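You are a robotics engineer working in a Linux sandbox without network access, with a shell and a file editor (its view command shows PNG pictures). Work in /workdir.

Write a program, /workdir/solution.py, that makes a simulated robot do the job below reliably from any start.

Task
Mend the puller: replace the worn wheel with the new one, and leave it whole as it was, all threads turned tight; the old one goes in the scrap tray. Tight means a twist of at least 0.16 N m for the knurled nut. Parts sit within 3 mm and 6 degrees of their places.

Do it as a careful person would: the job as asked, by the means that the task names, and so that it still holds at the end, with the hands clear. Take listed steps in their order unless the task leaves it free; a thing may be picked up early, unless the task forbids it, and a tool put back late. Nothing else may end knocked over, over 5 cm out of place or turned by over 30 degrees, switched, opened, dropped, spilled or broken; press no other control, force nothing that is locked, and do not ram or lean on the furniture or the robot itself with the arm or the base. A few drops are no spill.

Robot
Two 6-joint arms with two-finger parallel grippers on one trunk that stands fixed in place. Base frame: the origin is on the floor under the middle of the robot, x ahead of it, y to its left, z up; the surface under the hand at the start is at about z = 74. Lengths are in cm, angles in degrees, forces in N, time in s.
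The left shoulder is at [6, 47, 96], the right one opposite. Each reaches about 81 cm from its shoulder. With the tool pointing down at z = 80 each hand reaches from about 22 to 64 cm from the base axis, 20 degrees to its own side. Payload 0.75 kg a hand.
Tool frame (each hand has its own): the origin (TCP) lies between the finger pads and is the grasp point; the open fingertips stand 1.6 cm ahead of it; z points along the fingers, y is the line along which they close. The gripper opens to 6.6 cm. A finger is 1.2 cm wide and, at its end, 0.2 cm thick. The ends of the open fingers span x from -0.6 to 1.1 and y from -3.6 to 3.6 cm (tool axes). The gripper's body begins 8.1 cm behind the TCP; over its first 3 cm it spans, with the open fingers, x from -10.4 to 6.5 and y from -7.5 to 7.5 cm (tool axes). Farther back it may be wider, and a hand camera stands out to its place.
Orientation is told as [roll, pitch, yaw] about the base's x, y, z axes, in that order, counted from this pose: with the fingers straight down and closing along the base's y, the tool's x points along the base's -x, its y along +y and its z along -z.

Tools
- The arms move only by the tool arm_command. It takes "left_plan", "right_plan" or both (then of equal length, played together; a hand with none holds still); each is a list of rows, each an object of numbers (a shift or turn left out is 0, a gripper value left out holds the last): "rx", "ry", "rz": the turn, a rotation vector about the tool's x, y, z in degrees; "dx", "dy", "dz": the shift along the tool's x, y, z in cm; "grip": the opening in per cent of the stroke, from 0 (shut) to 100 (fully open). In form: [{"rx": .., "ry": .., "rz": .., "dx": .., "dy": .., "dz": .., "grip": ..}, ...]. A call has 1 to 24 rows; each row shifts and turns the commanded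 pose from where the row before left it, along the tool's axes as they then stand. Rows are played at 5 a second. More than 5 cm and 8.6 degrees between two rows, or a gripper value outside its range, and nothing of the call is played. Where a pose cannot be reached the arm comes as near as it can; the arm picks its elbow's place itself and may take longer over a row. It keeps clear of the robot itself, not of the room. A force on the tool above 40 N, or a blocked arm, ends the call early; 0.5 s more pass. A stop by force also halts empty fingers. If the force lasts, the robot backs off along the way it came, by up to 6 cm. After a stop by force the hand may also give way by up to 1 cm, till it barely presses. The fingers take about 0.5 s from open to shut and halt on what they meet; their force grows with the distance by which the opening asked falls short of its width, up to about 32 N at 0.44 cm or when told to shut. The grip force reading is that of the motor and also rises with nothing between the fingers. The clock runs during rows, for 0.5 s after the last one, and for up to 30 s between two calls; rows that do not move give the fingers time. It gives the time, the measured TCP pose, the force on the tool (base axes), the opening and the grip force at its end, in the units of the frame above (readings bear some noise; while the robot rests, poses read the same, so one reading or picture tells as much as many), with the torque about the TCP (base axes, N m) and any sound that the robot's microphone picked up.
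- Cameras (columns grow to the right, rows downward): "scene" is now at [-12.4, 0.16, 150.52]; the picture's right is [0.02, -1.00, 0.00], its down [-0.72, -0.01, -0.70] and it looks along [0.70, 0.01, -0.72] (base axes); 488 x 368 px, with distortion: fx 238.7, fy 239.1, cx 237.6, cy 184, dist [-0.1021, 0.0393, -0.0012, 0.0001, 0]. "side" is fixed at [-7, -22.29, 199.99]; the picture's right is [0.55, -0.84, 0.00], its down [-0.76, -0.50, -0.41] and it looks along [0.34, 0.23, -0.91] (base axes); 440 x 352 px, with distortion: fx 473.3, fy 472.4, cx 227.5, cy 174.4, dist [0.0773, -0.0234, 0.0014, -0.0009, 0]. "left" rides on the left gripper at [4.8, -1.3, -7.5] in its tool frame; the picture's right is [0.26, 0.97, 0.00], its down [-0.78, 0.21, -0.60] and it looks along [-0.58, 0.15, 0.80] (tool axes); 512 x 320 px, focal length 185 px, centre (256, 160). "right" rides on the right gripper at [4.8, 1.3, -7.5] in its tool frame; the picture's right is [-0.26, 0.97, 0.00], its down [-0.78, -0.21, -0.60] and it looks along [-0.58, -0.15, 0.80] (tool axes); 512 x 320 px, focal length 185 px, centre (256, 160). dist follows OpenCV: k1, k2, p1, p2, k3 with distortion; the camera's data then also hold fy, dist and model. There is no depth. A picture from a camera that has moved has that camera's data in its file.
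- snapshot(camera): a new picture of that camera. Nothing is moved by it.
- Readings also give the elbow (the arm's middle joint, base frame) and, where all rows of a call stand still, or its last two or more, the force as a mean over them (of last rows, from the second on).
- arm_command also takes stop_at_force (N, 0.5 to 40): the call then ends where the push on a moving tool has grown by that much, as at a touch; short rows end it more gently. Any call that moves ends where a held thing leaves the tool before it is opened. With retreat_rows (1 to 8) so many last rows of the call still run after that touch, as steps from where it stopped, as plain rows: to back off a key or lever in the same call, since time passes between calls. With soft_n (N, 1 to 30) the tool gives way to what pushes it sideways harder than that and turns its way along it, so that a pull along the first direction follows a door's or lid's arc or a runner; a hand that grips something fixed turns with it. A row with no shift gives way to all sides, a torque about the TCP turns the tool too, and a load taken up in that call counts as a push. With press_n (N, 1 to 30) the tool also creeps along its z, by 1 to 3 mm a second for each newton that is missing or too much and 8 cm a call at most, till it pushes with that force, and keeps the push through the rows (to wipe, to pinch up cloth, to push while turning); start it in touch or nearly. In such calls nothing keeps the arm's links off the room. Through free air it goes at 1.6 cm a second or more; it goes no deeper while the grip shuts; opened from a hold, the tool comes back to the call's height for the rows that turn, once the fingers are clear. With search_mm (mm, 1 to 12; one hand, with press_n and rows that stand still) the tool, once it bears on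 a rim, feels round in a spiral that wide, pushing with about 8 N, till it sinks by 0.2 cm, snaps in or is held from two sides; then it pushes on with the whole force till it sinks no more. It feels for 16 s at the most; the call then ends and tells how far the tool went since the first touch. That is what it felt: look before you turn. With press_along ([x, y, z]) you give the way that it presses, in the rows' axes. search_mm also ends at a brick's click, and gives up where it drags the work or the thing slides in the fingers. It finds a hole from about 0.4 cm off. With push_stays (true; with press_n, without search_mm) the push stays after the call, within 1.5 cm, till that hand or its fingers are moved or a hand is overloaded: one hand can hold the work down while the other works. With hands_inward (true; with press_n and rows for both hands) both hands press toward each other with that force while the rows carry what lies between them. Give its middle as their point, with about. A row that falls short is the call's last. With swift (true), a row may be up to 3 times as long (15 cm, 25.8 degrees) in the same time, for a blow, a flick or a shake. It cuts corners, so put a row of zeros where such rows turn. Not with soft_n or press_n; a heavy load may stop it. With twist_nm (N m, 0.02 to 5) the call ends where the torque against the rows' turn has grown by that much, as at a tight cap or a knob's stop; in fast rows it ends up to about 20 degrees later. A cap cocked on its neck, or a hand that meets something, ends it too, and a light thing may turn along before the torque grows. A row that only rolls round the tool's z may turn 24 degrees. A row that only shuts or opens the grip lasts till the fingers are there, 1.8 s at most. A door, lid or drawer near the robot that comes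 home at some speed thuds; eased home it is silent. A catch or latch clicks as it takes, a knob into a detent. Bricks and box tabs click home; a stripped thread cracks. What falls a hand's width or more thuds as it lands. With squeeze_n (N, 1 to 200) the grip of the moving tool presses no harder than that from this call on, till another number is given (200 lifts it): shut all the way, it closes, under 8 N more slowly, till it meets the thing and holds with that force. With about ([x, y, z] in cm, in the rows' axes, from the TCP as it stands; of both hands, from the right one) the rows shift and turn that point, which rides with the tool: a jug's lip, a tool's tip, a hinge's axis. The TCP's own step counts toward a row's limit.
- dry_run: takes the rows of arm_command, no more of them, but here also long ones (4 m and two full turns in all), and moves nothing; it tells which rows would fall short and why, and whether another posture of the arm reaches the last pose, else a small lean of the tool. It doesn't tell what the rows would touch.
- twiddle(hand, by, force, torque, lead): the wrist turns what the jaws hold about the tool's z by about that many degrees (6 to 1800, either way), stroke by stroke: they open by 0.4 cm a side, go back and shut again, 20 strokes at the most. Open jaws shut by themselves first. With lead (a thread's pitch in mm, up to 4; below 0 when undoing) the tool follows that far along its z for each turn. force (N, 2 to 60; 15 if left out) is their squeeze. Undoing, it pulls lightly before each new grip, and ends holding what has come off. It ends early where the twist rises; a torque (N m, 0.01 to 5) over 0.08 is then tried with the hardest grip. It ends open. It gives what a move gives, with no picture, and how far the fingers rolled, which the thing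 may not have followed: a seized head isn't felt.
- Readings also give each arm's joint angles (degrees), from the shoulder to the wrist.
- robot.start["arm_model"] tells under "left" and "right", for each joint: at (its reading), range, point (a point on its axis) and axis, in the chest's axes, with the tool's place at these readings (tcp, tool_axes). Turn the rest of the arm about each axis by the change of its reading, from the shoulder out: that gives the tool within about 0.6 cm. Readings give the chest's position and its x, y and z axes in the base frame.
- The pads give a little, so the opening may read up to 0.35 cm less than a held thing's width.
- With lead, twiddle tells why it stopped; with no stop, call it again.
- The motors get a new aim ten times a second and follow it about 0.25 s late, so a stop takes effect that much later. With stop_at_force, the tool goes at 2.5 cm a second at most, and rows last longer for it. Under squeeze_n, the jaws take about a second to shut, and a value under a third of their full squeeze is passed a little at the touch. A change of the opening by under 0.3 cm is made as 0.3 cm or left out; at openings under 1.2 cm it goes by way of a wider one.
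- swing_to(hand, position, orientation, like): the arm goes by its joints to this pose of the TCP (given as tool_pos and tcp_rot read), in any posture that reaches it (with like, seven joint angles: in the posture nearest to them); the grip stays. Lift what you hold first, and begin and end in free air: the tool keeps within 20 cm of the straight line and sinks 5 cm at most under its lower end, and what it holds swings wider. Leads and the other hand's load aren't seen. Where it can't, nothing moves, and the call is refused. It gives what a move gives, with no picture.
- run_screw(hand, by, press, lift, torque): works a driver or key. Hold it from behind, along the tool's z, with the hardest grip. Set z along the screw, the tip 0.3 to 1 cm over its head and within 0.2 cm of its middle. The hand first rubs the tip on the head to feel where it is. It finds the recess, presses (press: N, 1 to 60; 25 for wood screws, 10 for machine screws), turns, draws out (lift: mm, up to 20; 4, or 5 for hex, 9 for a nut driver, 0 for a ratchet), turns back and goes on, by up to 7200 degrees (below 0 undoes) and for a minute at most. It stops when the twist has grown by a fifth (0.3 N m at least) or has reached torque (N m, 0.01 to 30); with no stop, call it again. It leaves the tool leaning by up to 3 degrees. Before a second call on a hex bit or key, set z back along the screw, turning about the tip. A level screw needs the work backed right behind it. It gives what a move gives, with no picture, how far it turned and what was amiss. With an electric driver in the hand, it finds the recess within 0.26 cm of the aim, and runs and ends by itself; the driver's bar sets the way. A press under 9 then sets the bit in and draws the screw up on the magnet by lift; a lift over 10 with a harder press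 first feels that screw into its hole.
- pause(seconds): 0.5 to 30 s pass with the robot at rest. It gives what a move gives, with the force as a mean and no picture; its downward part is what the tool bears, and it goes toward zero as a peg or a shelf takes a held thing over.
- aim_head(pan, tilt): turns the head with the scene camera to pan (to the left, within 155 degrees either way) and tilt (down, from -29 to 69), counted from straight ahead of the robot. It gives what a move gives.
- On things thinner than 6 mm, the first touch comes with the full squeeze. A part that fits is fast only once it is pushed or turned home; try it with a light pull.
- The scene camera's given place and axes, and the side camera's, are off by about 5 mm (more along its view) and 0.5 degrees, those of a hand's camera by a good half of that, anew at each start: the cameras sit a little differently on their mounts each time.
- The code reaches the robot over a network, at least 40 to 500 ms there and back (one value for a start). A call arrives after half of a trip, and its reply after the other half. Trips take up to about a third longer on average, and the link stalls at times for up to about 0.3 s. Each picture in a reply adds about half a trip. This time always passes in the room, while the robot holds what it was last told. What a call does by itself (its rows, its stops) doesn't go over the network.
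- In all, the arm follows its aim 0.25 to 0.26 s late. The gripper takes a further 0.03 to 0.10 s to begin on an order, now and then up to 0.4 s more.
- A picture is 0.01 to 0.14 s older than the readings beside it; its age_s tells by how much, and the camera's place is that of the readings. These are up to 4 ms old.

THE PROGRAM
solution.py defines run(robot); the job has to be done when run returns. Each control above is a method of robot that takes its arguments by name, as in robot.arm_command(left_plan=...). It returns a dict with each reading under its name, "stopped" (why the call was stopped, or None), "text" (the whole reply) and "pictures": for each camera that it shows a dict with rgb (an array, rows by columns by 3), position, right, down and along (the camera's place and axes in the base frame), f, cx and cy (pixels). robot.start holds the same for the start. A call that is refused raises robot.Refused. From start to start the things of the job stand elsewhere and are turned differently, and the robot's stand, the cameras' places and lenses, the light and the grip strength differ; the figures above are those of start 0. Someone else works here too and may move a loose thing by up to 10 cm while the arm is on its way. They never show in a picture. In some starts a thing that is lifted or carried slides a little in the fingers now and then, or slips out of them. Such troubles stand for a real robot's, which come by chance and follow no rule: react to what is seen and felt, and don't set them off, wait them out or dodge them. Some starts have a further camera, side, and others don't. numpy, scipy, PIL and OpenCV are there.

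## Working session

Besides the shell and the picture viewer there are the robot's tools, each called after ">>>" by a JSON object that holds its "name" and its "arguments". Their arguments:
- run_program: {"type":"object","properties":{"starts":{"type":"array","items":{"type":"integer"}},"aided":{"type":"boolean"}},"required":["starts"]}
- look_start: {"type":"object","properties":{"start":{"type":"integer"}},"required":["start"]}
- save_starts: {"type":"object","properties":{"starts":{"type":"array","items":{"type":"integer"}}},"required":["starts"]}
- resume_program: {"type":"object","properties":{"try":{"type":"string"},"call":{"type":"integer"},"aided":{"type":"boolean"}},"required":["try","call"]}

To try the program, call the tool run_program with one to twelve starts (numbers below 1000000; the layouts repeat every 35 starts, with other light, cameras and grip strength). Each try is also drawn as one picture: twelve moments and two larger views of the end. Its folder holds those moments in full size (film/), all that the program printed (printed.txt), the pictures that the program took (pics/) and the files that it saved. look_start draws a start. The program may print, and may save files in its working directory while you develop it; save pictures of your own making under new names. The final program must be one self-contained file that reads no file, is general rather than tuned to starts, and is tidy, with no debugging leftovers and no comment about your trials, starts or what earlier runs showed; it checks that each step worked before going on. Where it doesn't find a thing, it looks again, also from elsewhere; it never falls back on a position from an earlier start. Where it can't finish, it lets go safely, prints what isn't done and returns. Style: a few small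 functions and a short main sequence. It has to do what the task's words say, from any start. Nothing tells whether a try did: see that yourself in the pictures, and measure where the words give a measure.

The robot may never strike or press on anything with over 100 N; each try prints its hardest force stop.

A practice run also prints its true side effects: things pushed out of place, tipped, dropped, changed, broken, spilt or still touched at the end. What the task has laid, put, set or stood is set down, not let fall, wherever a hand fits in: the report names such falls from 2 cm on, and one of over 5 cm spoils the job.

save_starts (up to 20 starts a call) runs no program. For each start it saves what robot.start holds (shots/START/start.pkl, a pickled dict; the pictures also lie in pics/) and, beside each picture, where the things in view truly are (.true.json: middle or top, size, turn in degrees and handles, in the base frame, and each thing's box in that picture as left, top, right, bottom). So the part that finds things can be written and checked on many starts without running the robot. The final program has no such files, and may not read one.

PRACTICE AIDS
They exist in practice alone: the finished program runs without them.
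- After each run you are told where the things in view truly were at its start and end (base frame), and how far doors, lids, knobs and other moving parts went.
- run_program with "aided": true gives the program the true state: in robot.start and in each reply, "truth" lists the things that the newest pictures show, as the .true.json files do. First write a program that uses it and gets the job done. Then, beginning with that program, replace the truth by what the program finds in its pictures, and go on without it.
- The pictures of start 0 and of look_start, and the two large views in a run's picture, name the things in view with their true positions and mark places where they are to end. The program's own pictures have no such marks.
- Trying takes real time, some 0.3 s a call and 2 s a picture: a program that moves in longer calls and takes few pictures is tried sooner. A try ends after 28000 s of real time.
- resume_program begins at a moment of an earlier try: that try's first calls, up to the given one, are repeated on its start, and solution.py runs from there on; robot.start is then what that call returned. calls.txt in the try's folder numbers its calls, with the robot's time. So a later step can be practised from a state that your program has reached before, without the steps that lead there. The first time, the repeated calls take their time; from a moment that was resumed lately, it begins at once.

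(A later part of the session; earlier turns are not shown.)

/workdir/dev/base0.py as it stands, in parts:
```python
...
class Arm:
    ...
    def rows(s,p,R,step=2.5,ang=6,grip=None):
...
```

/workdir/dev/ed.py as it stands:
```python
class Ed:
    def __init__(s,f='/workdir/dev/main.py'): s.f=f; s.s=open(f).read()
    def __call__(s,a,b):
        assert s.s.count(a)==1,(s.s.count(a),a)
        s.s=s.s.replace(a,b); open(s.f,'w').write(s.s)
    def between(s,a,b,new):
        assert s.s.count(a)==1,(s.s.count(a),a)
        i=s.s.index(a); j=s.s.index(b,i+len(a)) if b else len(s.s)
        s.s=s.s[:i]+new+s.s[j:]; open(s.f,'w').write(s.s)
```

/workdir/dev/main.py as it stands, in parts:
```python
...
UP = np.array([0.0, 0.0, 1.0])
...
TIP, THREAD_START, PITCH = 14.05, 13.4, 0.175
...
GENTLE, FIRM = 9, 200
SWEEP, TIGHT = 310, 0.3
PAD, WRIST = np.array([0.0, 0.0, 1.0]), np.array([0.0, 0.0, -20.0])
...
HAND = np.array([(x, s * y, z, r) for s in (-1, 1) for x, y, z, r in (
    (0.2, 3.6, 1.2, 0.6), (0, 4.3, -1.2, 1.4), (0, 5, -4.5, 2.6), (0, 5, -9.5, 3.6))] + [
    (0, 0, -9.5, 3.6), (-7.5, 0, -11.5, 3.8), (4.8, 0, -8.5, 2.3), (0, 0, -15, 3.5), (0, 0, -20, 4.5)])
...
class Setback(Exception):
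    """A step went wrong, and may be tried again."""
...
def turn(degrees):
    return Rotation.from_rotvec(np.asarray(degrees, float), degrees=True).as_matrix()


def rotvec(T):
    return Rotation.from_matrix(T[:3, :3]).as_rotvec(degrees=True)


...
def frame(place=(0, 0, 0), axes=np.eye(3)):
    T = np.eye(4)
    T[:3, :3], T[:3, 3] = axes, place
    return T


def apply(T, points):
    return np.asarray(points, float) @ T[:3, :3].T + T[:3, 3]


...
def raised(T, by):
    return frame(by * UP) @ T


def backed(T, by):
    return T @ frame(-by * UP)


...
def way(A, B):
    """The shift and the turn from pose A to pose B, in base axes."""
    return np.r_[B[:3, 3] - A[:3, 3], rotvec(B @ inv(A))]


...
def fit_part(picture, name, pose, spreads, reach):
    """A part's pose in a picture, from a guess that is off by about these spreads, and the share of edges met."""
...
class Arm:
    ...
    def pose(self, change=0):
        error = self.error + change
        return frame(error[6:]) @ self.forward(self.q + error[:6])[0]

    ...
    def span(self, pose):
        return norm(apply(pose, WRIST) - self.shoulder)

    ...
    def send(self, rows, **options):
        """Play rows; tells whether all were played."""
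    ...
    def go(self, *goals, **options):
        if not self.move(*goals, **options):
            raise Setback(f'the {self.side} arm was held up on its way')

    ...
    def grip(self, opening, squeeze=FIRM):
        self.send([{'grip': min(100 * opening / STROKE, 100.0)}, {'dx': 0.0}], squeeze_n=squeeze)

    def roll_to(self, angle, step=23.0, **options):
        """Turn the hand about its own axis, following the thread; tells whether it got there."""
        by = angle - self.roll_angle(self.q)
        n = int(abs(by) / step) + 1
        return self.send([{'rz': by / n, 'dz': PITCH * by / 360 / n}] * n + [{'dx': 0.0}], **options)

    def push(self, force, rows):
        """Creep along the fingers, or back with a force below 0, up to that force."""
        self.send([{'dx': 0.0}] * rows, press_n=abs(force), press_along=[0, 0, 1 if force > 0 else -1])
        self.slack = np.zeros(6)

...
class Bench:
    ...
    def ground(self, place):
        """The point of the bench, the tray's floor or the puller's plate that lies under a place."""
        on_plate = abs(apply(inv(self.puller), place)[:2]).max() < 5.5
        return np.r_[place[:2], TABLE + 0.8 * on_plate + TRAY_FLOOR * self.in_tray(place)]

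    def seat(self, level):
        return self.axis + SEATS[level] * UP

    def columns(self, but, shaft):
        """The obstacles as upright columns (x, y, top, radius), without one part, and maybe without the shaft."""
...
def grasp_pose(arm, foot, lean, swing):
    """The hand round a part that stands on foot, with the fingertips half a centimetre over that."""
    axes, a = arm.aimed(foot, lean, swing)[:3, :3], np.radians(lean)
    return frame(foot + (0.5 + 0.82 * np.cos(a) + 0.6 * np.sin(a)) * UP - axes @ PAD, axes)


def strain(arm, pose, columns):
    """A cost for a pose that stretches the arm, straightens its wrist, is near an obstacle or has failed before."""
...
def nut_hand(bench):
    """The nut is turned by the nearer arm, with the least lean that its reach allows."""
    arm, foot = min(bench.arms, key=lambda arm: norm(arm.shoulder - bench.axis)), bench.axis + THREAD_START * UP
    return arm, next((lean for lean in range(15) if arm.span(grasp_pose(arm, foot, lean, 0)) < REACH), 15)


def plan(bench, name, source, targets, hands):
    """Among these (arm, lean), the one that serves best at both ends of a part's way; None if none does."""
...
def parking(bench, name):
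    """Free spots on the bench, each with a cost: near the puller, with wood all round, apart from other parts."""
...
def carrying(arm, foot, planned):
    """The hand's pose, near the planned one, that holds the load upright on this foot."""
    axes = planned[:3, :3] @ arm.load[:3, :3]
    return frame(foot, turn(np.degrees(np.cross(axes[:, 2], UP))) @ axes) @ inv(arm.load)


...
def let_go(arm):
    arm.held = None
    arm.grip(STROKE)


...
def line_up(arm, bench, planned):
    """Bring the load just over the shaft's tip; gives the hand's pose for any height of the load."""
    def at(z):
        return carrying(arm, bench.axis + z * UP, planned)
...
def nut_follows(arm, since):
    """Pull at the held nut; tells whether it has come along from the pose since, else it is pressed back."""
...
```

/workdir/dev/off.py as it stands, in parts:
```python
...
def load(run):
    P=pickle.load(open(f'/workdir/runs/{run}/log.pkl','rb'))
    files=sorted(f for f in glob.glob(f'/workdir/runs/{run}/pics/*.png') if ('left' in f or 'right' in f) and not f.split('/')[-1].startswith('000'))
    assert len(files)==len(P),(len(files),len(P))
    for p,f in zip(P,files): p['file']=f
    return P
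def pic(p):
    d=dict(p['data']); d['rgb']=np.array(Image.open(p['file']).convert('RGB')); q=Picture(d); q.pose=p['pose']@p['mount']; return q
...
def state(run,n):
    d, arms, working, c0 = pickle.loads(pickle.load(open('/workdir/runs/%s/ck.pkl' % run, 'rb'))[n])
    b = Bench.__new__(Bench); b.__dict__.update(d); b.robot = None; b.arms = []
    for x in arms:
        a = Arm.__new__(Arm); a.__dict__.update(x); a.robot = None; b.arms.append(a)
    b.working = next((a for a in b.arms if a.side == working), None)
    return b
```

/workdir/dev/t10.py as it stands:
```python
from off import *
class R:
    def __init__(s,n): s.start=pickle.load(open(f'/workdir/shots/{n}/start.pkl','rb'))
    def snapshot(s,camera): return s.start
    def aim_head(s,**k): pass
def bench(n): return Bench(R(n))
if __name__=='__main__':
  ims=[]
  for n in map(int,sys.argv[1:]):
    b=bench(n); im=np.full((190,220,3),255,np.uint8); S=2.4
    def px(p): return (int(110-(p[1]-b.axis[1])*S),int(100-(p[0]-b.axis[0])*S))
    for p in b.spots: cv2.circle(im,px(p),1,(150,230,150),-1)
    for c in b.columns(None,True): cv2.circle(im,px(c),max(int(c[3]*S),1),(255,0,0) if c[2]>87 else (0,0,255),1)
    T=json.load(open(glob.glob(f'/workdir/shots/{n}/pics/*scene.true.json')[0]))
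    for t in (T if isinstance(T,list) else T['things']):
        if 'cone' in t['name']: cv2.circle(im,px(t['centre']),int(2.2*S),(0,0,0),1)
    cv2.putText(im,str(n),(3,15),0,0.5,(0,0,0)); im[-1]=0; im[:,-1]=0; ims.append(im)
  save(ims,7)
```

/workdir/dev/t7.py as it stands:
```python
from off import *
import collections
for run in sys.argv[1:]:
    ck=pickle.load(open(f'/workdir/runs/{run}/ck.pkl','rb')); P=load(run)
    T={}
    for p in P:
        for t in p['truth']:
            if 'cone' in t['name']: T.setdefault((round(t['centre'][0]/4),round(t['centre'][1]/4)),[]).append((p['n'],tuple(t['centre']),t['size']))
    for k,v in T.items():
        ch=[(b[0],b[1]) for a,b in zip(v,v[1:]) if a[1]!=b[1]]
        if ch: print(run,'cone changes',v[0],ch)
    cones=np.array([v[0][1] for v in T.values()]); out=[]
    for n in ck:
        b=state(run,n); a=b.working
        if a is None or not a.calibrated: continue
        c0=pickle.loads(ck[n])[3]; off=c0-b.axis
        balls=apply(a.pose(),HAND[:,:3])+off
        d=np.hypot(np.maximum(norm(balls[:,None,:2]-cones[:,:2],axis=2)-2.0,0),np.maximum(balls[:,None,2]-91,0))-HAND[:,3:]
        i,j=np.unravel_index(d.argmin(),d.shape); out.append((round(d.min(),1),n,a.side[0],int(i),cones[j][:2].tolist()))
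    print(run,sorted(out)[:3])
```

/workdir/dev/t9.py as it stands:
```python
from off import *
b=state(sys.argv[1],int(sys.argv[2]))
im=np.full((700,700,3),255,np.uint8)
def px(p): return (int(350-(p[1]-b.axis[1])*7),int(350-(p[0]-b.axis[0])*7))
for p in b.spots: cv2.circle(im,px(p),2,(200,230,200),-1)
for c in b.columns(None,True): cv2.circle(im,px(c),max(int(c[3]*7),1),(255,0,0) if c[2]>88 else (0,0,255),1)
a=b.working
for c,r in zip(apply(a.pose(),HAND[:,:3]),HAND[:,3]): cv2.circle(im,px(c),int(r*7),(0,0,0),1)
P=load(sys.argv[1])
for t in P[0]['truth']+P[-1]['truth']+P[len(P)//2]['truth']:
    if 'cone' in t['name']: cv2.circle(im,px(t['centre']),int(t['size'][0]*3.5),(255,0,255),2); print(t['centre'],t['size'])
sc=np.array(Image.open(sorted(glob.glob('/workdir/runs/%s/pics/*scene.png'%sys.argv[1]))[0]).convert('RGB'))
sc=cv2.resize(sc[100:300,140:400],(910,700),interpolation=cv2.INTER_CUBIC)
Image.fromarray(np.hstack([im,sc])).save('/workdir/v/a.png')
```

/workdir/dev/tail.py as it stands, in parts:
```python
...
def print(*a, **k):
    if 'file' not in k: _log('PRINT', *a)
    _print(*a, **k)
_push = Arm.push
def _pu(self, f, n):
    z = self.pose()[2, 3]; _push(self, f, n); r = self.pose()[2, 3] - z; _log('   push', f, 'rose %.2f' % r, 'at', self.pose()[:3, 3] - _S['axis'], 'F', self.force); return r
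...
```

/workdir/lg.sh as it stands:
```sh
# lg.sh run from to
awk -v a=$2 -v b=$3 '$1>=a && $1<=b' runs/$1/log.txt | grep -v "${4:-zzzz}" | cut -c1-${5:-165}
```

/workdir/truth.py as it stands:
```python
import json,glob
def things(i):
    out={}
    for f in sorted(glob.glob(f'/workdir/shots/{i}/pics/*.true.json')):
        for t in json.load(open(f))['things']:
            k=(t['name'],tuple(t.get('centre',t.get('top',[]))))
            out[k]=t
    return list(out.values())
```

```bash
cd /workdir; sh lg.sh 025_start7 203 242 "fit9\|match\|fit_part" | cut -c1-150; cd dev; python3 t7.py 025_start7 025_start26 025_start24 025_start27 025_start5 025_start20
```

```text
203  360    l move [-4.13  5.76 18.99] miss [ 0.19  0.18 -0.06] 0.9 F [ 4.3 -5.4  0. ] w 5.42
204  360    TRUE wheel [-3.8  5.5 16.4] tilt 0 yaw -117.0
204  360    held est [-3.75  5.63 16.57] load [0.5  0.   2.34]
205  362    l move [-0.23  0.38 18.98] miss [-0.25  0.08  0.77] 0.7 F [-5.6  7.6 -2. ] w 5.42
206  362    TRUE wheel [-0.2  0.1 17.3] tilt 1 yaw -118.0
206  362    held est [-0.24  0.06 17.32] load [ 0.41 -0.03  2.43]
207  364    l move [-0.25  0.42 17.82] miss [ 0.04 -0.24  0.11] 0.4 F [ 0.  -1.6  1.6] w 5.42
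208  365    l move [-0.25  0.42 16.97] miss [-0.1   0.09 -0.14] 0.2 F [-0.8  0.3  0.3] w 5.42
209  366    grip 0 5.46 11.8
210  368    l move [-0.25  0.42 15.17] miss [-0.   -0.22  0.31] 0.4 F [ 0.3 -1.4  2.2] w 5.46
211  371    l move [-0.25  0.42 13.67] miss [ 0.15 -0.12  0.42] 0.5 F [ 0.3 -1.3  4.7] w 5.48
212  373    l move [-0.25  0.42 11.47] miss [ 0.36 -0.39  1.12] 1.4 F [-0.4  1.  12.1] w 5.48
212  373 PRINT Setback: the wheel does not slide down the shaft.
212  373 == recover  wheel
213  375    l move [ 0.1   0.03 19.5 ] miss [-0.46  0.52 -2.39] 2.8 F [ 0.6  0.1 -4.5] w 5.44
214  376    grip 0 5.38 31.4
215  378    l move [-3.59  5.   22.54] miss [ 0.11 -0.15  0.14] 0.3 F [ 4.1 -8.2  0. ] w 5.38
216  378    TRUE wheel [-3.2  4.4 20.8] tilt 15 yaw -110.0
216  378    held est [-3.42  4.71 20.16] load [ 0.38 -0.04  2.49]
216  378    plan wheel -> (1.44,left,20,0,[39.46  0.37 82.  ],[39.43  0.71 84.42])
216  378 == put_on left  [39.43  0.71 84.42]
217  381    l move [-0.65  7.18 19.11] miss [0.04 0.08 0.52] 0.8 F [ 0.7 -1.4  2.8] w 5.38
218  381    TRUE wheel [-0.8  6.5 17.7] tilt 7 yaw -140.0
218  381    held est [-0.58  6.74 17.17] load [ 0.38 -0.04  2.49]
219  383    l move [-0.01  0.49 19.02] miss [-0.15  0.05 -0.22] 0.6 F [-5.8  7.3 -2.5] w 5.38
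220  383    TRUE wheel [-0.2 -0.2 16.9] tilt 7 yaw -141.0
220  383    held est [-0.17  0.05 16.33] load [ 0.38 -0.04  2.49]
221  385    l move [-0.01  0.49 17.82] miss [ 0.04 -0.14  0.19] 0.2 F [ 0.2 -1.   0.8] w 5.38
222  386    l move [-0.01  0.49 16.97] miss [-0.01 -0.03 -0.01] 0.2 F [ 1.  -1.2  0.6] w 5.38
223  387    grip 0 5.42 11.8
224  389    l move [-0.01  0.49 15.17] miss [-0.01 -0.09  0.33] 0.4 F [ 0.3 -1.4  1.3] w 5.42
225  391    l move [-0.01  0.49 13.67] miss [ 0.1  -0.03 -0.04] 0.3 F [-1.1  1.8  1.5] w 5.42
226  393    l move [-0.01  0.49 11.47] miss [ 0.06 -0.15  1.06] 0.8 F [-1.9  3.9 13.6] w 5.44
226  393 PRINT Setback: the wheel does not slide down the shaft.
226  393 == recover  wheel
227  395    l move [ 0.06  0.34 19.5 ] miss [-0.17  0.22 -1.81] 1.9 F [-1.4 -1.1 -5. ] w 5.42
228  396    grip 0 5.38 32.2
229  398    l move [-3.59  5.   22.54] miss [0.14 0.   0.17] 0.6 F [ 6.4 -7.6 -0.8] w 5.38
230  398    TRUE wheel [-3.1  4.5 21. ] tilt 18 yaw -110.0
230  398    held est [-3.37  4.86 20.2 ] load [ 0.38 -0.04  2.49]
230  398    plan wheel -> (1.44,left,20,0,[39.46  0.37 82.  ],[39.15  0.51 84.42])
230  398 == put_on left  [39.15  0.51 84.42]
231  402    l move [-6.54  3.03 19.11] miss [-0.04 -0.11  0.48] 0.4 F [ 0.7 -1.7  1.6] w 5.38
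232  402    TRUE wheel [-5.8  2.8 17.8] tilt 11 yaw -79.0
232  402    held est [-6.14  2.67 17.13] load [ 0.38 -0.04  2.49]
233  404    l move [-0.43  0.24 19.02] miss [ 0.01  0.12 -0.2 ] 0.3 F [-5.   8.2 -2.9] w 5.38
234  404    TRUE wheel [ 0.3  0.2 17.1] tilt 11 yaw -79.0
234  404    held est [ 0.01  0.13 16.35] load [ 0.38 -0.04  2.49]
235  406    l move [-0.43  0.24 17.82] miss [ 0.01 -0.04  0.28] 0.4 F [ 0.4 -1.1  1.2] w 5.38
236  408    l move [-0.43  0.24 16.97] miss [-0.01 -0.07 -0.06] 0.3 F [ 0.9 -1.6  1. ] w 5.38
237  409    grip 0 5.42 11.0
238  411    l move [-0.43  0.24 15.17] miss [-0.09 -0.07  0.02] 0.3 F [ 1.6 -2.1  1.5] w 5.42
239  413    l move [-0.43  0.24 13.67] miss [ 0.05  0.03 -0.07] 0.2 F [ 0.8 -2.   0.7] w 5.42
240  415    l move [-0.43  0.24 11.47] miss [0.15 0.01 0.89] 0.8 F [-3.7  4.6 11.2] w 5.42
241  416    l move [-0.43  0.24 10.27] miss [ 0.17  0.08 -0.41] 0.4 F [ 1.4 -1.5  3.8] w 5.42
242  417    grip 100 6.59 0.0
025_start7 cone changes (4, (41.0, -29.2, 82.4), [9.4, 9.4, 16.8]) [(148, (41.1, -29.9, 82.4))]
025_start7 [(np.float64(-1.2), 147, 'r', 7, [41.0, -29.2]), (np.float64(-1.2), 148, 'r', 7, [41.0, -29.2]), (np.float64(1.7), 145, 'r', 7, [41.0, -29.2])]
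025_start26 [(np.float64(8.7), 144, 'r', 9, [41.0, -29.2]), (np.float64(8.7), 146, 'r', 9, [41.0, -29.2]), (np.float64(8.8), 145, 'r', 9, [41.0, -29.2])]
025_start24 [(np.float64(9.1), 168, 'r', 9, [41.0, -29.2]), (np.float64(9.3), 169, 'r', 9, [41.0, -29.2]), (np.float64(9.3), 170, 'r', 9, [41.0, -29.2])]
025_start27 [(np.float64(8.0), 133, 'r', 9, [51.0, -39.2]), (np.float64(8.0), 134, 'r', 9, [51.0, -39.2]), (np.float64(8.0), 135, 'r', 9, [51.0, -39.2])]
025_start5 [(np.float64(4.5), 181, 'l', 9, [33.5, -24.2]), (np.float64(4.6), 180, 'l', 9, [33.5, -24.2]), (np.float64(4.8), 182, 'l', 9, [33.5, -24.2])]
025_start20 [(np.float64(5.8), 79, 'l', 9, [33.5, -14.2]), (np.float64(5.8), 80, 'l', 9, [33.5, -14.2]), (np.float64(5.8), 81, 'l', 9, [33.5, -14.2])]
```

```bash
cd /workdir; sh lg.sh 025_start7 130 148 "fit9\|match\|fit_part" | cut -c1-150; cd dev; python3 t9.py 025_start7 145 >/dev/null; cat > /tmp/t.py <<'E'
import sys; sys.path.insert(0,'/workdir/dev')
from off import *
b=state('025_start7',132); a=b.arms[1]; foot=b.ground(b.tray[:3,3]); C=b.columns('worn wheel',True)
print([(s,round(strain(a,grasp_pose(a,foot,30,s),C)+(s/45)**2,1)) for s in range(-90,91,15)])
P=load('025_start7')
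for p in P:
    if 214<p['n']<236 and p['held']:
        q=pic(p); est=p['pose']@p['load']
        print(p['n'],[ (round(sh,2),(inv(est)@T)[:3,3],rotvec(inv(est)@T)) for T,sh in [fit_part(q,'wheel',est,sp,r) for sp,r in (((0.4,0.4,0.4,6,6),1.2),((.7,.7,.7,12,12),1.5))]])
E
python3 /tmp/t.py
```

```text
130  239 == take_off right  worn wheel 30 -30
131  242    r move [-6.6  -3.04 17.5 ] miss [0.01 0.21 0.1 ] 0.4 F [-0.5  0.9  1.8] w 6.59
133  244    r move [-1.59 -0.73  7.94] miss [ 0.08  0.01 -0.16] 0.3 F [-2.  -6.2  1.6] w 6.59
135  246    r move [-0.91 -0.42  6.64] miss [-0.03 -0.03  0.09] 0.2 F [-3.  -5.6  3.3] w 6.59
136  247    r move [-0.45 -0.21  5.78] miss [0.02 0.07 0.03] 0.3 F [-2.5 -4.8  2.3] w 6.59
137  249    grip 0 5.48 9.0
138  251    r move [-0.19 -0.1   7.36] miss [-0.08 -0.1  -1.03] 0.9 F [  7.6  10.4 -10.7] w 5.48
139  254    r move [-0.19 -0.1  18.51] miss [-0.24 -0.38  0.26] 0.2 F [ 0.1  0.  -4.9] w 5.50
140  255    grip 0 5.44 32.1
140  255 == lay_down right  [ 40.51 -14.81  74.4 ] [ 40.85 -15.18  76.78]
142  261    r move [  1.21 -15.33   7.36] miss [0.33 0.32 0.61] 1.0 F [0.6 0.5 1.9] w 5.44
143  261    TRUE worn wheel [  1.6 -14.9   5.2] tilt 1 yaw 22.0
143  261    held est [  1.39 -14.83   5.51] load [1.05 0.   2.23]
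144  264    r move [  1.37 -15.5    4.17] miss [-0.26  0.26 -0.14] 0.4 F [1.7 0.9 1.5] w 5.44
145  265    r move [  1.37 -15.5    2.72] miss [0.08 0.06 0.4 ] 0.4 F [-6.4 -4.5  7.5] w 5.44
146  267    grip 100 6.59 0.0
147  269    r move [  3.9  -18.11   9.11] miss [-0.14 -0.25 -0.87] 1.0 F [ 0.4  0.8 -4.4] w 6.59
148  269    TRUE worn wheel [  1.6 -15.3   0.4] tilt 0 yaw 22.0; scrap tray [  1.1 -15.1   0. ] tilt 0 yaw -90.0
148  269    plan new wheel -> (7.21,left,30,-45,[39.46  0.37 77.4 ],[39.41  0.87 79.78])
[(-90, np.float64(14.1)), (-75, np.float64(66.9)), (-60, np.float64(68.5)), (-45, np.float64(66.8)), (-30, np.float64(72.9)), (-15, np.float64(82.2)), (0, np.float64(92.8)), (15, np.float64(84.4)), (30, np.float64(100.1)), (45, np.float64(118.2)), (60, np.float64(128.6)), (75, np.float64(92.3)), (90, np.float64(14.1))]
216 [(np.float64(0.46), array([ 0.31, -0.13,  0.36]), array([-2.53, -0.72,  0.  ])), (np.float64(0.45), array([ 0.32, -0.14,  0.35]), array([-2.52, -0.8 , -0.  ]))]
218 [(np.float64(0.43), array([ 0.34, -0.14,  0.32]), array([-1.57, -0.9 , -0.  ])), (np.float64(0.45), array([ 0.33, -0.16,  0.33]), array([-2.93, -0.16, -0.  ]))]
220 [(np.float64(0.41), array([ 0.35, -0.17,  0.29]), array([-2.73,  0.28, -0.  ])), (np.float64(0.42), array([ 0.34, -0.17,  0.3 ]), array([-2.82,  0.26, -0.  ]))]
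230 [(np.float64(0.42), array([ 0.54, -0.1 ,  0.39]), array([ 2.67, -2.45,  0.  ])), (np.float64(0.39), array([ 0.31, -0.14,  0.4 ]), array([0.25, 1.67, 0.  ]))]
232 [(np.float64(0.42), array([ 0.54, -0.11,  0.31]), array([ 2.79, -0.93, -0.  ])), (np.float64(0.36), array([ 0.32, -0.14,  0.32]), array([1.44, 1.72, 0.  ]))]
234 [(np.float64(0.43), array([ 0.35, -0.17,  0.28]), array([ 1.29,  1.82, -0.  ])), (np.float64(0.41), array([ 0.38, -0.18,  0.26]), array([ 1.36,  1.76, -0.  ]))]
```

View /workdir/v/a.png

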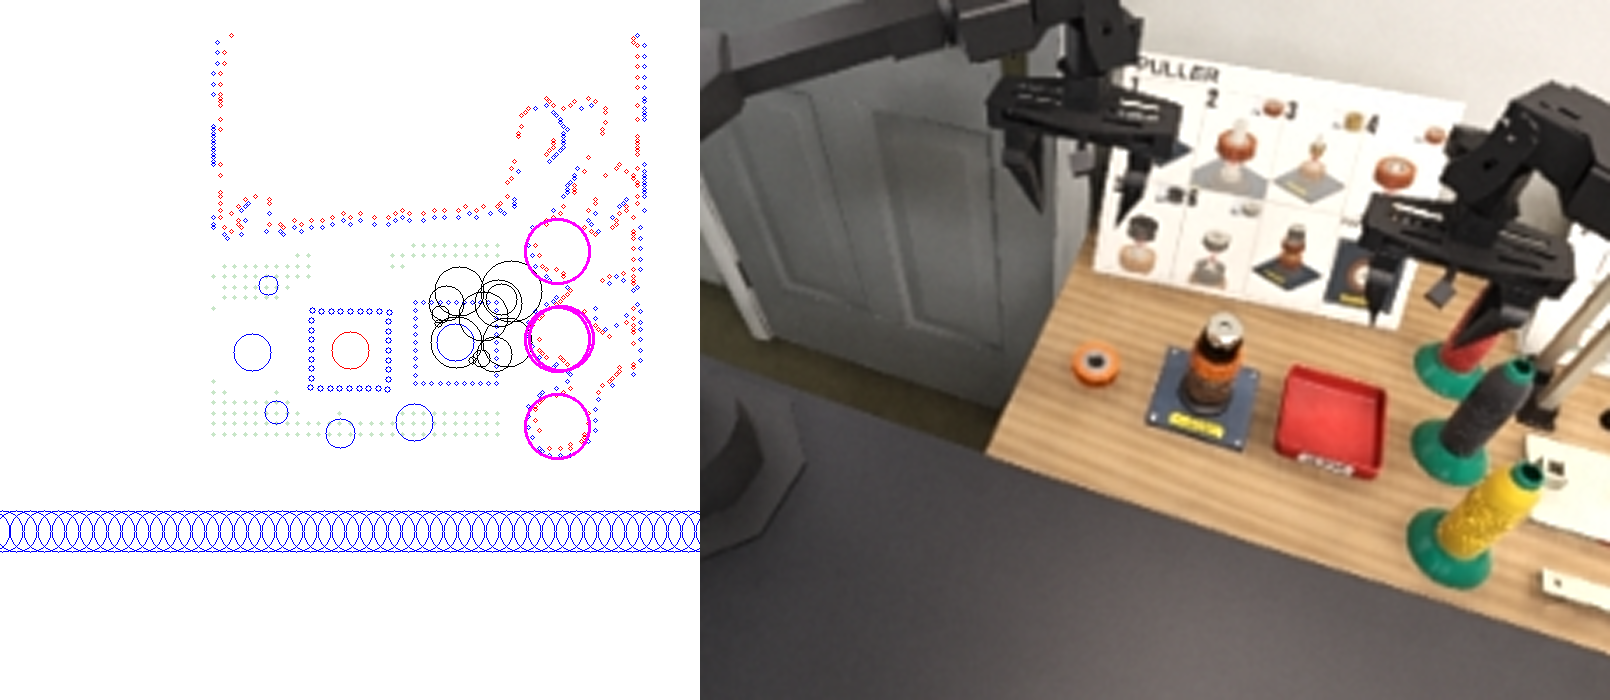

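```bash
cd /workdir/dev; cat > /tmp/t.py <<'E'
import sys; sys.path.insert(0,'/workdir/dev')
from off import *
b=state('025_start7',132); foot=b.ground(b.tray[:3,3]); C=b.columns('worn wheel',True)
off=pickle.loads(pickle.load(open('/workdir/runs/025_start7/ck.pkl','rb'))[132])[3]-b.axis
TC=np.array([(x-off[0],-29.2-off[1],90.8,2.3) for x in (28.5,41,53.5)]+[(*b.axis[:2],88.3,0.8)])
def gaps(arm,pose,columns):
    wrist = apply(pose, WRIST) - arm.shoulder
    pitch = np.arcsin(wrist[2] / norm(wrist)) - np.arccos(min(norm(wrist) / 60.6,1))
    forearm = np.r_[np.cos(pitch) * wrist[:2] / norm(wrist[:2]), np.sin(pitch)]
    balls = np.vstack([np.c_[apply(pose, HAND[:, :3]), HAND[:, 3]], np.r_[arm.shoulder + wrist - 9 * forearm, 5.5]])
    aside = np.maximum(norm(balls[:, None, :2] - columns[:, :2], axis=2) - columns[:, 3], 0)
    g=(np.hypot(aside, np.maximum(balls[:, None, 2] - columns[:, 2], 0)) - balls[:, 3:]).min(1)
    return '%.1f(b%d)'%(g.min(),g.argmin())
tall=np.c_[b.tall,np.full(len(b.tall),.3)]
for a in b.arms:
  for s in range(-135,136,15):
    p=grasp_pose(a,foot,30,s); print(a.side,s,'span %.0f'%a.span(p),'model',gaps(a,p,tall),gaps(a,backed(p,7),tall),'true',gaps(a,p,TC),gaps(a,backed(p,7),TC),'all',gaps(a,p,C))
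E
python3 /tmp/t.py | awk '$4<60'
```

```text
right -135 span 55 model 6.8(b9) 8.8(b7) true 2.6(b12) 0.1(b10) all 0.0(b5)
right -120 span 53 model 6.7(b9) 11.0(b9) true 2.7(b12) 0.4(b10) all -0.1(b1)
right -105 span 51 model 6.8(b9) 10.9(b9) true 4.0(b12) 1.7(b7) all 0.0(b1)
right -90 span 48 model 6.8(b9) 9.6(b2) true 3.6(b7) 1.9(b7) all 0.4(b1)
right -75 span 46 model 5.8(b2) 7.5(b2) true 3.8(b7) 3.5(b7) all 0.1(b5)
right -60 span 43 model 4.6(b3) 5.2(b3) true 4.8(b7) 5.8(b7) all -0.0(b5)
right -45 span 40 model 3.5(b3) 2.7(b3) true 5.3(b3) 4.2(b3) all 0.0(b5)
right -30 span 39 model 2.6(b3) 0.9(b3) true 4.2(b3) 2.6(b3) all -0.1(b1)
right -15 span 37 model 1.2(b3) 0.7(b3) true 2.6(b3) 2.4(b3) all 0.0(b1)
right 0 span 37 model 0.1(b12) -1.0(b3) true 1.6(b3) 0.7(b3) all 0.1(b12)
right 15 span 37 model -0.1(b12) -2.0(b3) true 1.5(b3) -1.1(b3) all -0.1(b12)
right 30 span 39 model -1.3(b12) -2.9(b3) true 0.7(b12) -1.1(b3) all -1.3(b12)
right 45 span 40 model -2.1(b12) -1.7(b10) true -0.6(b12) -1.8(b10) all -2.1(b12)
right 60 span 43 model -2.4(b12) -1.9(b10) true -0.6(b12) -1.8(b10) all -2.4(b12)
right 75 span 46 model -1.1(b12) -2.0(b7) true 0.7(b12) -1.1(b7) all -1.1(b12)
right 90 span 48 model 0.5(b7) -2.9(b7) true 1.5(b7) -1.1(b7) all 0.4(b1)
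right 105 span 51 model -0.1(b7) -0.9(b7) true 1.6(b7) 0.7(b7) all -0.1(b7)
right 120 span 53 model 0.7(b7) 1.8(b7) true 2.6(b7) 3.1(b7) all -0.0(b5)
right 135 span 55 model 2.3(b7) 3.5(b7) true 4.1(b7) 4.8(b7) all 0.0(b5)
```

```bash
cd /workdir; cat > /tmp/e.py <<'E'
import sys; sys.path.insert(0,'/workdir/dev')
from ed import Ed
e=Ed()
e.between('''# The hand as balls''','''TRUNK =''','''# The hand as balls (x, y, z, radius) in the tool frame, with the room that it sweeps when it is drawn back.
HAND = np.array([(x, s * y, z, r) for s in (-1, 1) for x, y, z, r in (
    (0.2, 3.6, 1.2, 0.6), (0, 4.3, -1.2, 1.4), (0, 5, -4.5, 2.6), (0, 5, -9.5, 3.6), (0, 5, -14, 3.2), (0, 5, -18, 3))]
    + [(0, 0, -9.5, 3.6), (-7.5, 0, -11.5, 3.8), (4.8, 0, -8.5, 2.3), (4.8, 0, -15, 2.3), (0, 0, -20, 4.5)])
''')
e.between('''    gap = (np.hypot(aside''','''def best_grasp''','''    gaps = np.hypot(aside, np.maximum(balls[:, None, 2] - columns[:, 2], 0)).min(1) - balls[:, 3]
    crowding = (2 * np.maximum(np.minimum(0.7 * balls[:, 3], 2.5) - gaps, 0) ** 2 + 30 * np.maximum(-gaps, 0)).sum()
    failures = sum(norm(way(T, pose)[:3]) < 15 and norm(way(T, pose)[3:]) < 20 for T in arm.troubles)
    return 0.4 * max(span - 56, 0) ** 2 + 0.03 * max(35 - bend, 0) ** 2 + crowding + 3 * failures ** 3


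''')
# nut
e.between('''def nut_follows(arm, since):''','''def regrip_nut''','''def nut_follows(arm, by):
    """Pull at the held nut while turning it a little; tells whether it comes along, else it is pressed back."""
    before = arm.pose()
    arm.push(-7, 16, by)
    moved = norm(way(before, arm.pose())[:3])
    if 0.35 < moved < 1.2:
        arm.push(4, 8)
    return moved >= 1.2


''')
e.between('''        gripped = arm.pose()
''','''            bench.stack.pop()
            arm.go(raised(arm.pose(), 2)''','''        arm.roll_to(15 - SWEEP / 2)
        bench.nut_height = min(bench.nut_height + PITCH * SWEEP / 360, THREAD_START)
        if nut_follows(arm, -15):
''')
e('''            arm.go(raised(arm.pose(), 2), step=1)
''','''            arm.go(raised(arm.pose(), 1.5), step=1)
''')
e('''    line_up(arm, bench, planned)
    arm.push(6, 16)
    arm.roll_to(SWEEP / 2, press_n=5)
    if nut_follows(arm, arm.pose()):
''','''    at = line_up(arm, bench, planned)
    arm.go(at(THREAD_START + 0.1), step=0.3)
    arm.push(6, 12)
    arm.roll_to(SWEEP / 2 - 15, press_n=5)
    if nut_follows(arm, 15):
''')
e.between('''    def push(self, force, rows):''','''        self.slack = np.zeros(6)

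    def snapshot''','''    def push(self, force, rows, roll=0):
        """Creep along the fingers, or back with a force below 0, up to that force."""
        self.send([{'rz': roll / rows}] * rows, press_n=abs(force), press_along=[0, 0, 1 if force > 0 else -1])
''')
# insertion
e.between('''    for z in sorted({12.7''','''    let_go(arm)
    bench.stack.append(name)''','''    for z in sorted({12.7, 11.2, max(seat + 1, 10), seat + 1, seat - 0.2}, reverse=True):
        for wiggle in (0, 8, -8, 8, 0):
            arm.go(carrying(arm, bench.axis + z * UP, frame(axes=turn(wiggle * UP)) @ planned), step=0.4 if z > 11 else 1)
            if arm.pose()[2, 3] < at(z)[2, 3] + 0.7:
                break
        else:
            raise Setback(f'the {name} does not slide down the shaft')
''')
e("    arm.grip(0, GENTLE)\n    for z in","    arm.grip(0, GENTLE - 2)\n    for z in")
t=Ed('/workdir/dev/tail.py')
t("def _pu(self, f, n):","def _pu(self, f, n, *a):")
t("_push(self, f, n);","_push(self, f, n, *a);")
t("elif 'rz' in rows[0] and 'dx' not in rows[0]:","elif 'rz' in rows[0] and 'dx' not in rows[0] and 'press_along' not in k:")
E
python3 /tmp/e.py; cd dev; cat > t14.py <<'E'
# plan the whole job on the saved starts; true clearance of cones
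from t10 import *
import truth, time
for n in map(int,sys.argv[1:]):
    b=bench(n); T=truth.things(n); off=np.r_[[t for t in T if t['name']=='knurled nut'][0]['centre'][:2],74]-b.axis
    TC=np.array([(t['centre'][0]-off[0],t['centre'][1]-off[1],90.8,2.3) for t in T if 'cone' in t['name']]+[(0,0,0,0)])
    def clear(pose):
        g=[]
        for k in (0,4,8,11):
            balls=apply(backed(pose,k),HAND[:,:3]); keep=HAND[:,2]>-12; keep[-1]=True
            g.append((np.hypot(np.maximum(norm(balls[:,None,:2]-TC[:,:2],axis=2)-TC[:,3],0),np.maximum(balls[:,None,2]-TC[:,2],0))-HAND[:,3:])[keep].min())
        return min(g)
    ALL=[(a,l) for a in b.arms for l in (0,10,20,30,40)]; out=[]; t0=time.time(); cl=[]
    for name in b.stack[::-1]:
        tg=[(b.ground(b.tray[:3,3]),0)] if name=='worn wheel' else parking(b,name)
        h=plan(b,name,b.seat(len(b.stack)-1),tg,[nut_hand(b)] if name=='nut' else ALL)
        if h is None: out.append(name+':NONE'); b.stack.pop(); continue
        cl+=[clear(h.end),clear(grasp_pose(h.arm,b.seat(len(b.stack)-1),h.lean,h.swing))]
        b.stack.pop(); b.loose[name]=h.foot; b.working=h.arm; out.append('%s:%s%d/%d(%.0f)'%(name[:3],h.arm.side[0],h.lean,h.swing,h.cost))
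    for name in ['new wheel','sleeve','wheel','pulley','nut']:
        h=plan(b,name,b.loose[name],[(b.seat(len(b.stack)),0)],[nut_hand(b)] if name=='nut' else ALL)
        if h is None: out.append(name+':NONE'); b.stack.append(name); continue
        cl+=[clear(h.end),clear(grasp_pose(h.arm,b.loose[name],h.lean,h.swing))]
        b.stack.append(name); del b.loose[name]; b.working=h.arm; out.append('%s:%s%d/%d(%.0f)'%(name[:3],h.arm.side[0],h.lean,h.swing,h.cost))
    print(n,'%.0fs'%(time.time()-t0),'clear %.1f'%min(cl),*out,flush=True)
E
nproc; seq 0 34 | OMP_NUM_THREADS=1 xargs -P 4 -n 3 python3 t14.py | sort -n
```

```text
2
0 4s clear 4.0 nut:l0/0(11) pul:l10/0(4) whe:l10/0(4) sle:l10/0(6) wor:r30/30(12) new:l30/-60(8) sle:l10/0(1) whe:l10/30(1) pul:l10/30(1) nut:l0/-15(5)
1 3s clear 3.9 nut:l0/0(7) pul:l10/0(3) whe:l10/0(3) sle:l10/0(5) wor:r30/0(12) new:l30/-60(8) sle:l10/-45(2) whe:l10/0(0) pul:l10/0(0) nut:l0/0(2)
2 4s clear 4.1 nut:l0/0(10) pul:l10/0(4) whe:l20/0(5) sle:l10/0(6) wor:r30/-30(12) new:r30/0(7) sle:r10/-15(2) whe:r10/-15(1) pul:r20/-15(2) nut:l0/0(8)
3 3s clear 4.1 nut:r0/0(12) pul:r20/0(5) whe:r10/0(5) sle:l10/0(9) wor:r30/-30(13) new:l30/-60(8) sle:l10/0(1) whe:l10/15(1) pul:l10/-15(1) nut:r0/-45(9)
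4 3s clear 3.7 nut:r0/0(6) pul:r0/0(3) whe:r10/0(3) sle:r0/0(4) wor:r30/-45(10) new:r30/-15(5) sle:r0/0(1) whe:r10/-15(0) pul:r0/0(0) nut:r0/0(0)
5 3s clear 4.8 nut:l0/0(8) pul:l10/0(3) whe:l10/0(3) sle:l20/0(7) wor:l30/30(8) new:r30/-45(6) sle:l20/0(5) whe:l10/0(0) pul:l10/0(0) nut:l0/0(3)
6 3s clear 5.6 nut:l0/0(7) pul:l10/0(3) whe:l10/0(4) sle:l0/0(5) wor:l30/-30(13) new:l30/-60(5) sle:l0/0(1) whe:l10/0(0) pul:l10/0(0) nut:l0/0(1)
7 4s clear 4.2 nut:l0/0(13) pul:l20/0(4) whe:l20/0(4) sle:l10/0(5) wor:r30/-30(12) new:l30/-45(7) sle:l10/0(1) whe:l20/0(1) pul:l20/0(1) nut:l0/0(6)
8 4s clear 3.9 nut:l0/0(9) pul:l10/0(4) whe:l20/0(4) sle:l10/0(5) wor:r30/-30(12) new:l30/-45(7) sle:l10/15(1) whe:l20/15(1) pul:l10/-15(1) nut:l0/0(3)
9 3s clear 4.0 nut:l0/0(8) pul:l10/0(3) whe:l10/0(3) sle:l20/0(4) wor:r30/0(12) new:l30/-60(8) sle:l20/-15(1) whe:l10/0(0) pul:l10/0(0) nut:l0/0(2)
10 2s clear 81.0 nut:l0/0(7) pul:l0/0(6) whe:l30/-45(11) sle:l30/-45(12) wor:l30/-60(10) new:l30/90(45) sle:l30/45(5) whe:l30/45(4) pul:l0/-15(2) nut:l0/0(0)
11 3s clear 4.2 nut:l0/0(12) pul:l10/0(3) whe:l10/0(3) sle:l30/-30(7) wor:r30/0(12) new:l30/-60(8) sle:l30/0(3) whe:l10/0(0) pul:l10/0(0) nut:l0/0(7)
12 3s clear 6.2 nut:l0/0(8) pul:l10/0(3) whe:l10/0(4) sle:l10/0(5) wor:r30/-15(11) new:l30/-60(8) sle:l10/-30(1) whe:l10/15(1) pul:l10/0(0) nut:l0/0(3)
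13 3s clear 6.1 nut:l0/0(12) pul:l10/0(3) whe:l20/0(5) sle:l10/0(6) wor:r30/-30(11) new:l30/-45(7) sle:l10/15(2) whe:l20/15(1) pul:l10/-15(1) nut:l0/0(5)
14 3s clear 3.8 nut:l0/0(8) pul:l10/0(3) whe:l10/0(3) sle:l20/0(5) wor:r30/0(12) new:l30/-60(8) sle:l20/-15(1) whe:l10/15(0) pul:l10/0(0) nut:l0/0(2)
15 3s clear 3.9 nut:l0/0(7) pul:l10/0(3) whe:l10/0(3) sle:l20/0(7) wor:r30/0(12) new:l30/-60(8) sle:l20/0(2) whe:l10/15(0) pul:l10/0(0) nut:l0/0(2)
16 3s clear 6.9 nut:l0/0(5) pul:l0/0(3) whe:l0/0(3) sle:l10/0(6) wor:l30/-45(8) new:l30/-30(8) sle:l10/-30(1) whe:l0/0(0) pul:l0/0(0) nut:l0/0(0)
17 3s clear 3.9 nut:l0/0(9) pul:l10/0(3) whe:l10/0(3) sle:l30/30(7) wor:r30/0(12) new:r30/0(4) sle:r30/-75(6) whe:l10/0(3) pul:l10/0(0) nut:l0/0(3)
18 3s clear 4.7 nut:r0/0(7) pul:r10/0(3) whe:r0/0(5) sle:r10/0(8) wor:r30/-45(9) new:r30/-15(5) sle:r10/0(2) whe:r0/0(1) pul:r10/-15(0) nut:r0/30(1)
19 4s clear 7.3 nut:l0/0(11) pul:l10/0(4) whe:l10/0(6) sle:l10/0(6) wor:r30/30(12) new:l30/-45(7) sle:l10/30(2) whe:l10/-15(1) pul:l10/0(1) nut:l0/0(5)
20 2s clear 6.5 nut:l0/0(6) pul:l10/0(3) whe:l0/0(3) sle:l10/0(7) wor:l30/-45(8) new:l30/60(5) sle:l10/-30(3) whe:l0/-15(0) pul:l0/15(0) nut:l0/0(0)
21 3s clear 3.7 nut:l0/0(8) pul:l10/0(3) whe:l10/0(4) sle:l20/0(7) wor:r30/0(12) new:l30/-45(7) sle:l20/0(3) whe:l10/-30(1) pul:l10/0(0) nut:l0/0(3)
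22 3s clear 4.2 nut:r0/0(12) pul:r10/0(5) whe:r30/-30(7) sle:r10/0(10) wor:r30/-30(10) new:l30/45(7) sle:l10/30(1) whe:l10/-45(2) pul:l10/-15(1) nut:r0/-45(9)
23 3s clear 4.2 nut:r0/0(13) pul:r10/0(5) whe:l10/0(6) sle:l20/0(6) wor:r30/-30(12) new:l30/45(7) sle:l20/-15(2) whe:l10/0(0) pul:l10/-30(1) nut:r0/-45(10)
24 3s clear 6.3 nut:l0/0(11) pul:l10/0(5) whe:l10/0(5) sle:l10/0(8) wor:r30/30(11) new:l30/-60(8) sle:l10/0(2) whe:l10/30(1) pul:l10/-15(0) nut:l0/0(4)
25 3s clear 7.2 nut:l0/0(6) pul:l10/0(3) whe:l0/0(3) sle:l10/0(7) wor:l30/-45(8) new:l30/-60(5) sle:l10/0(2) whe:l0/-30(0) pul:l0/15(0) nut:l0/0(0)
26 3s clear 4.0 nut:l0/0(12) pul:l10/0(3) whe:l10/0(4) sle:l20/0(5) wor:r30/-30(12) new:l30/-15(11) sle:l20/15(1) whe:l10/15(1) pul:l10/0(0) nut:l0/0(6)
27 2s clear 6.7 nut:r0/0(10) pul:r10/0(3) whe:r10/0(4) sle:r20/0(6) wor:r30/-30(8) new:r30/-15(3) sle:r20/0(1) whe:r10/-30(1) pul:r10/0(0) nut:r0/0(4)
28 3s clear 7.6 nut:l0/0(8) pul:l0/0(4) whe:l10/0(6) sle:l40/45(10) wor:l30/-45(12) new:l30/60(6) sle:l30/60(5) whe:l0/-15(1) pul:l0/0(0) nut:l0/45(1)
29 3s clear 3.4 nut:l0/0(10) pul:l10/0(5) whe:l10/0(5) sle:r10/0(10) wor:r30/30(10) new:r30/-15(5) sle:r10/-60(2) whe:r10/-30(1) pul:r10/30(1) nut:l0/0(7)
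30 3s clear 4.7 nut:r0/0(7) pul:r10/0(5) whe:r0/0(5) sle:l20/0(7) wor:r30/-45(12) new:r30/-15(4) sle:l20/0(4) whe:r0/0(4) pul:r0/-30(1) nut:r0/30(1)
31 3s clear 3.5 nut:r0/0(7) pul:r20/0(4) whe:r0/0(5) sle:r10/0(5) wor:r30/-45(9) new:l30/30(8) sle:l20/-30(2) whe:r0/-15(4) pul:r20/15(1) nut:r0/30(1)
32 2s clear 4.6 nut:l7/0(14) pul:l20/0(4) whe:l20/0(4) sle:l20/0(7) wor:r30/-30(12) new:l30/45(7) sle:l20/-60(3) whe:l20/0(1) pul:l20/0(1) nut:l7/0(8)
33 3s clear 4.0 nut:l0/0(9) pul:l10/0(3) whe:l20/0(4) sle:l10/0(5) wor:r30/0(12) new:r30/-15(3) sle:l10/-45(5) whe:l20/15(1) pul:l10/0(0) nut:l0/0(4)
34 3s clear 4.1 nut:l0/0(9) pul:l10/0(3) whe:l10/0(3) sle:l30/-30(7) wor:r30/-15(12) new:l30/-60(8) sle:l30/0(3) whe:l10/0(0) pul:l10/0(0) nut:l0/0(3)
```

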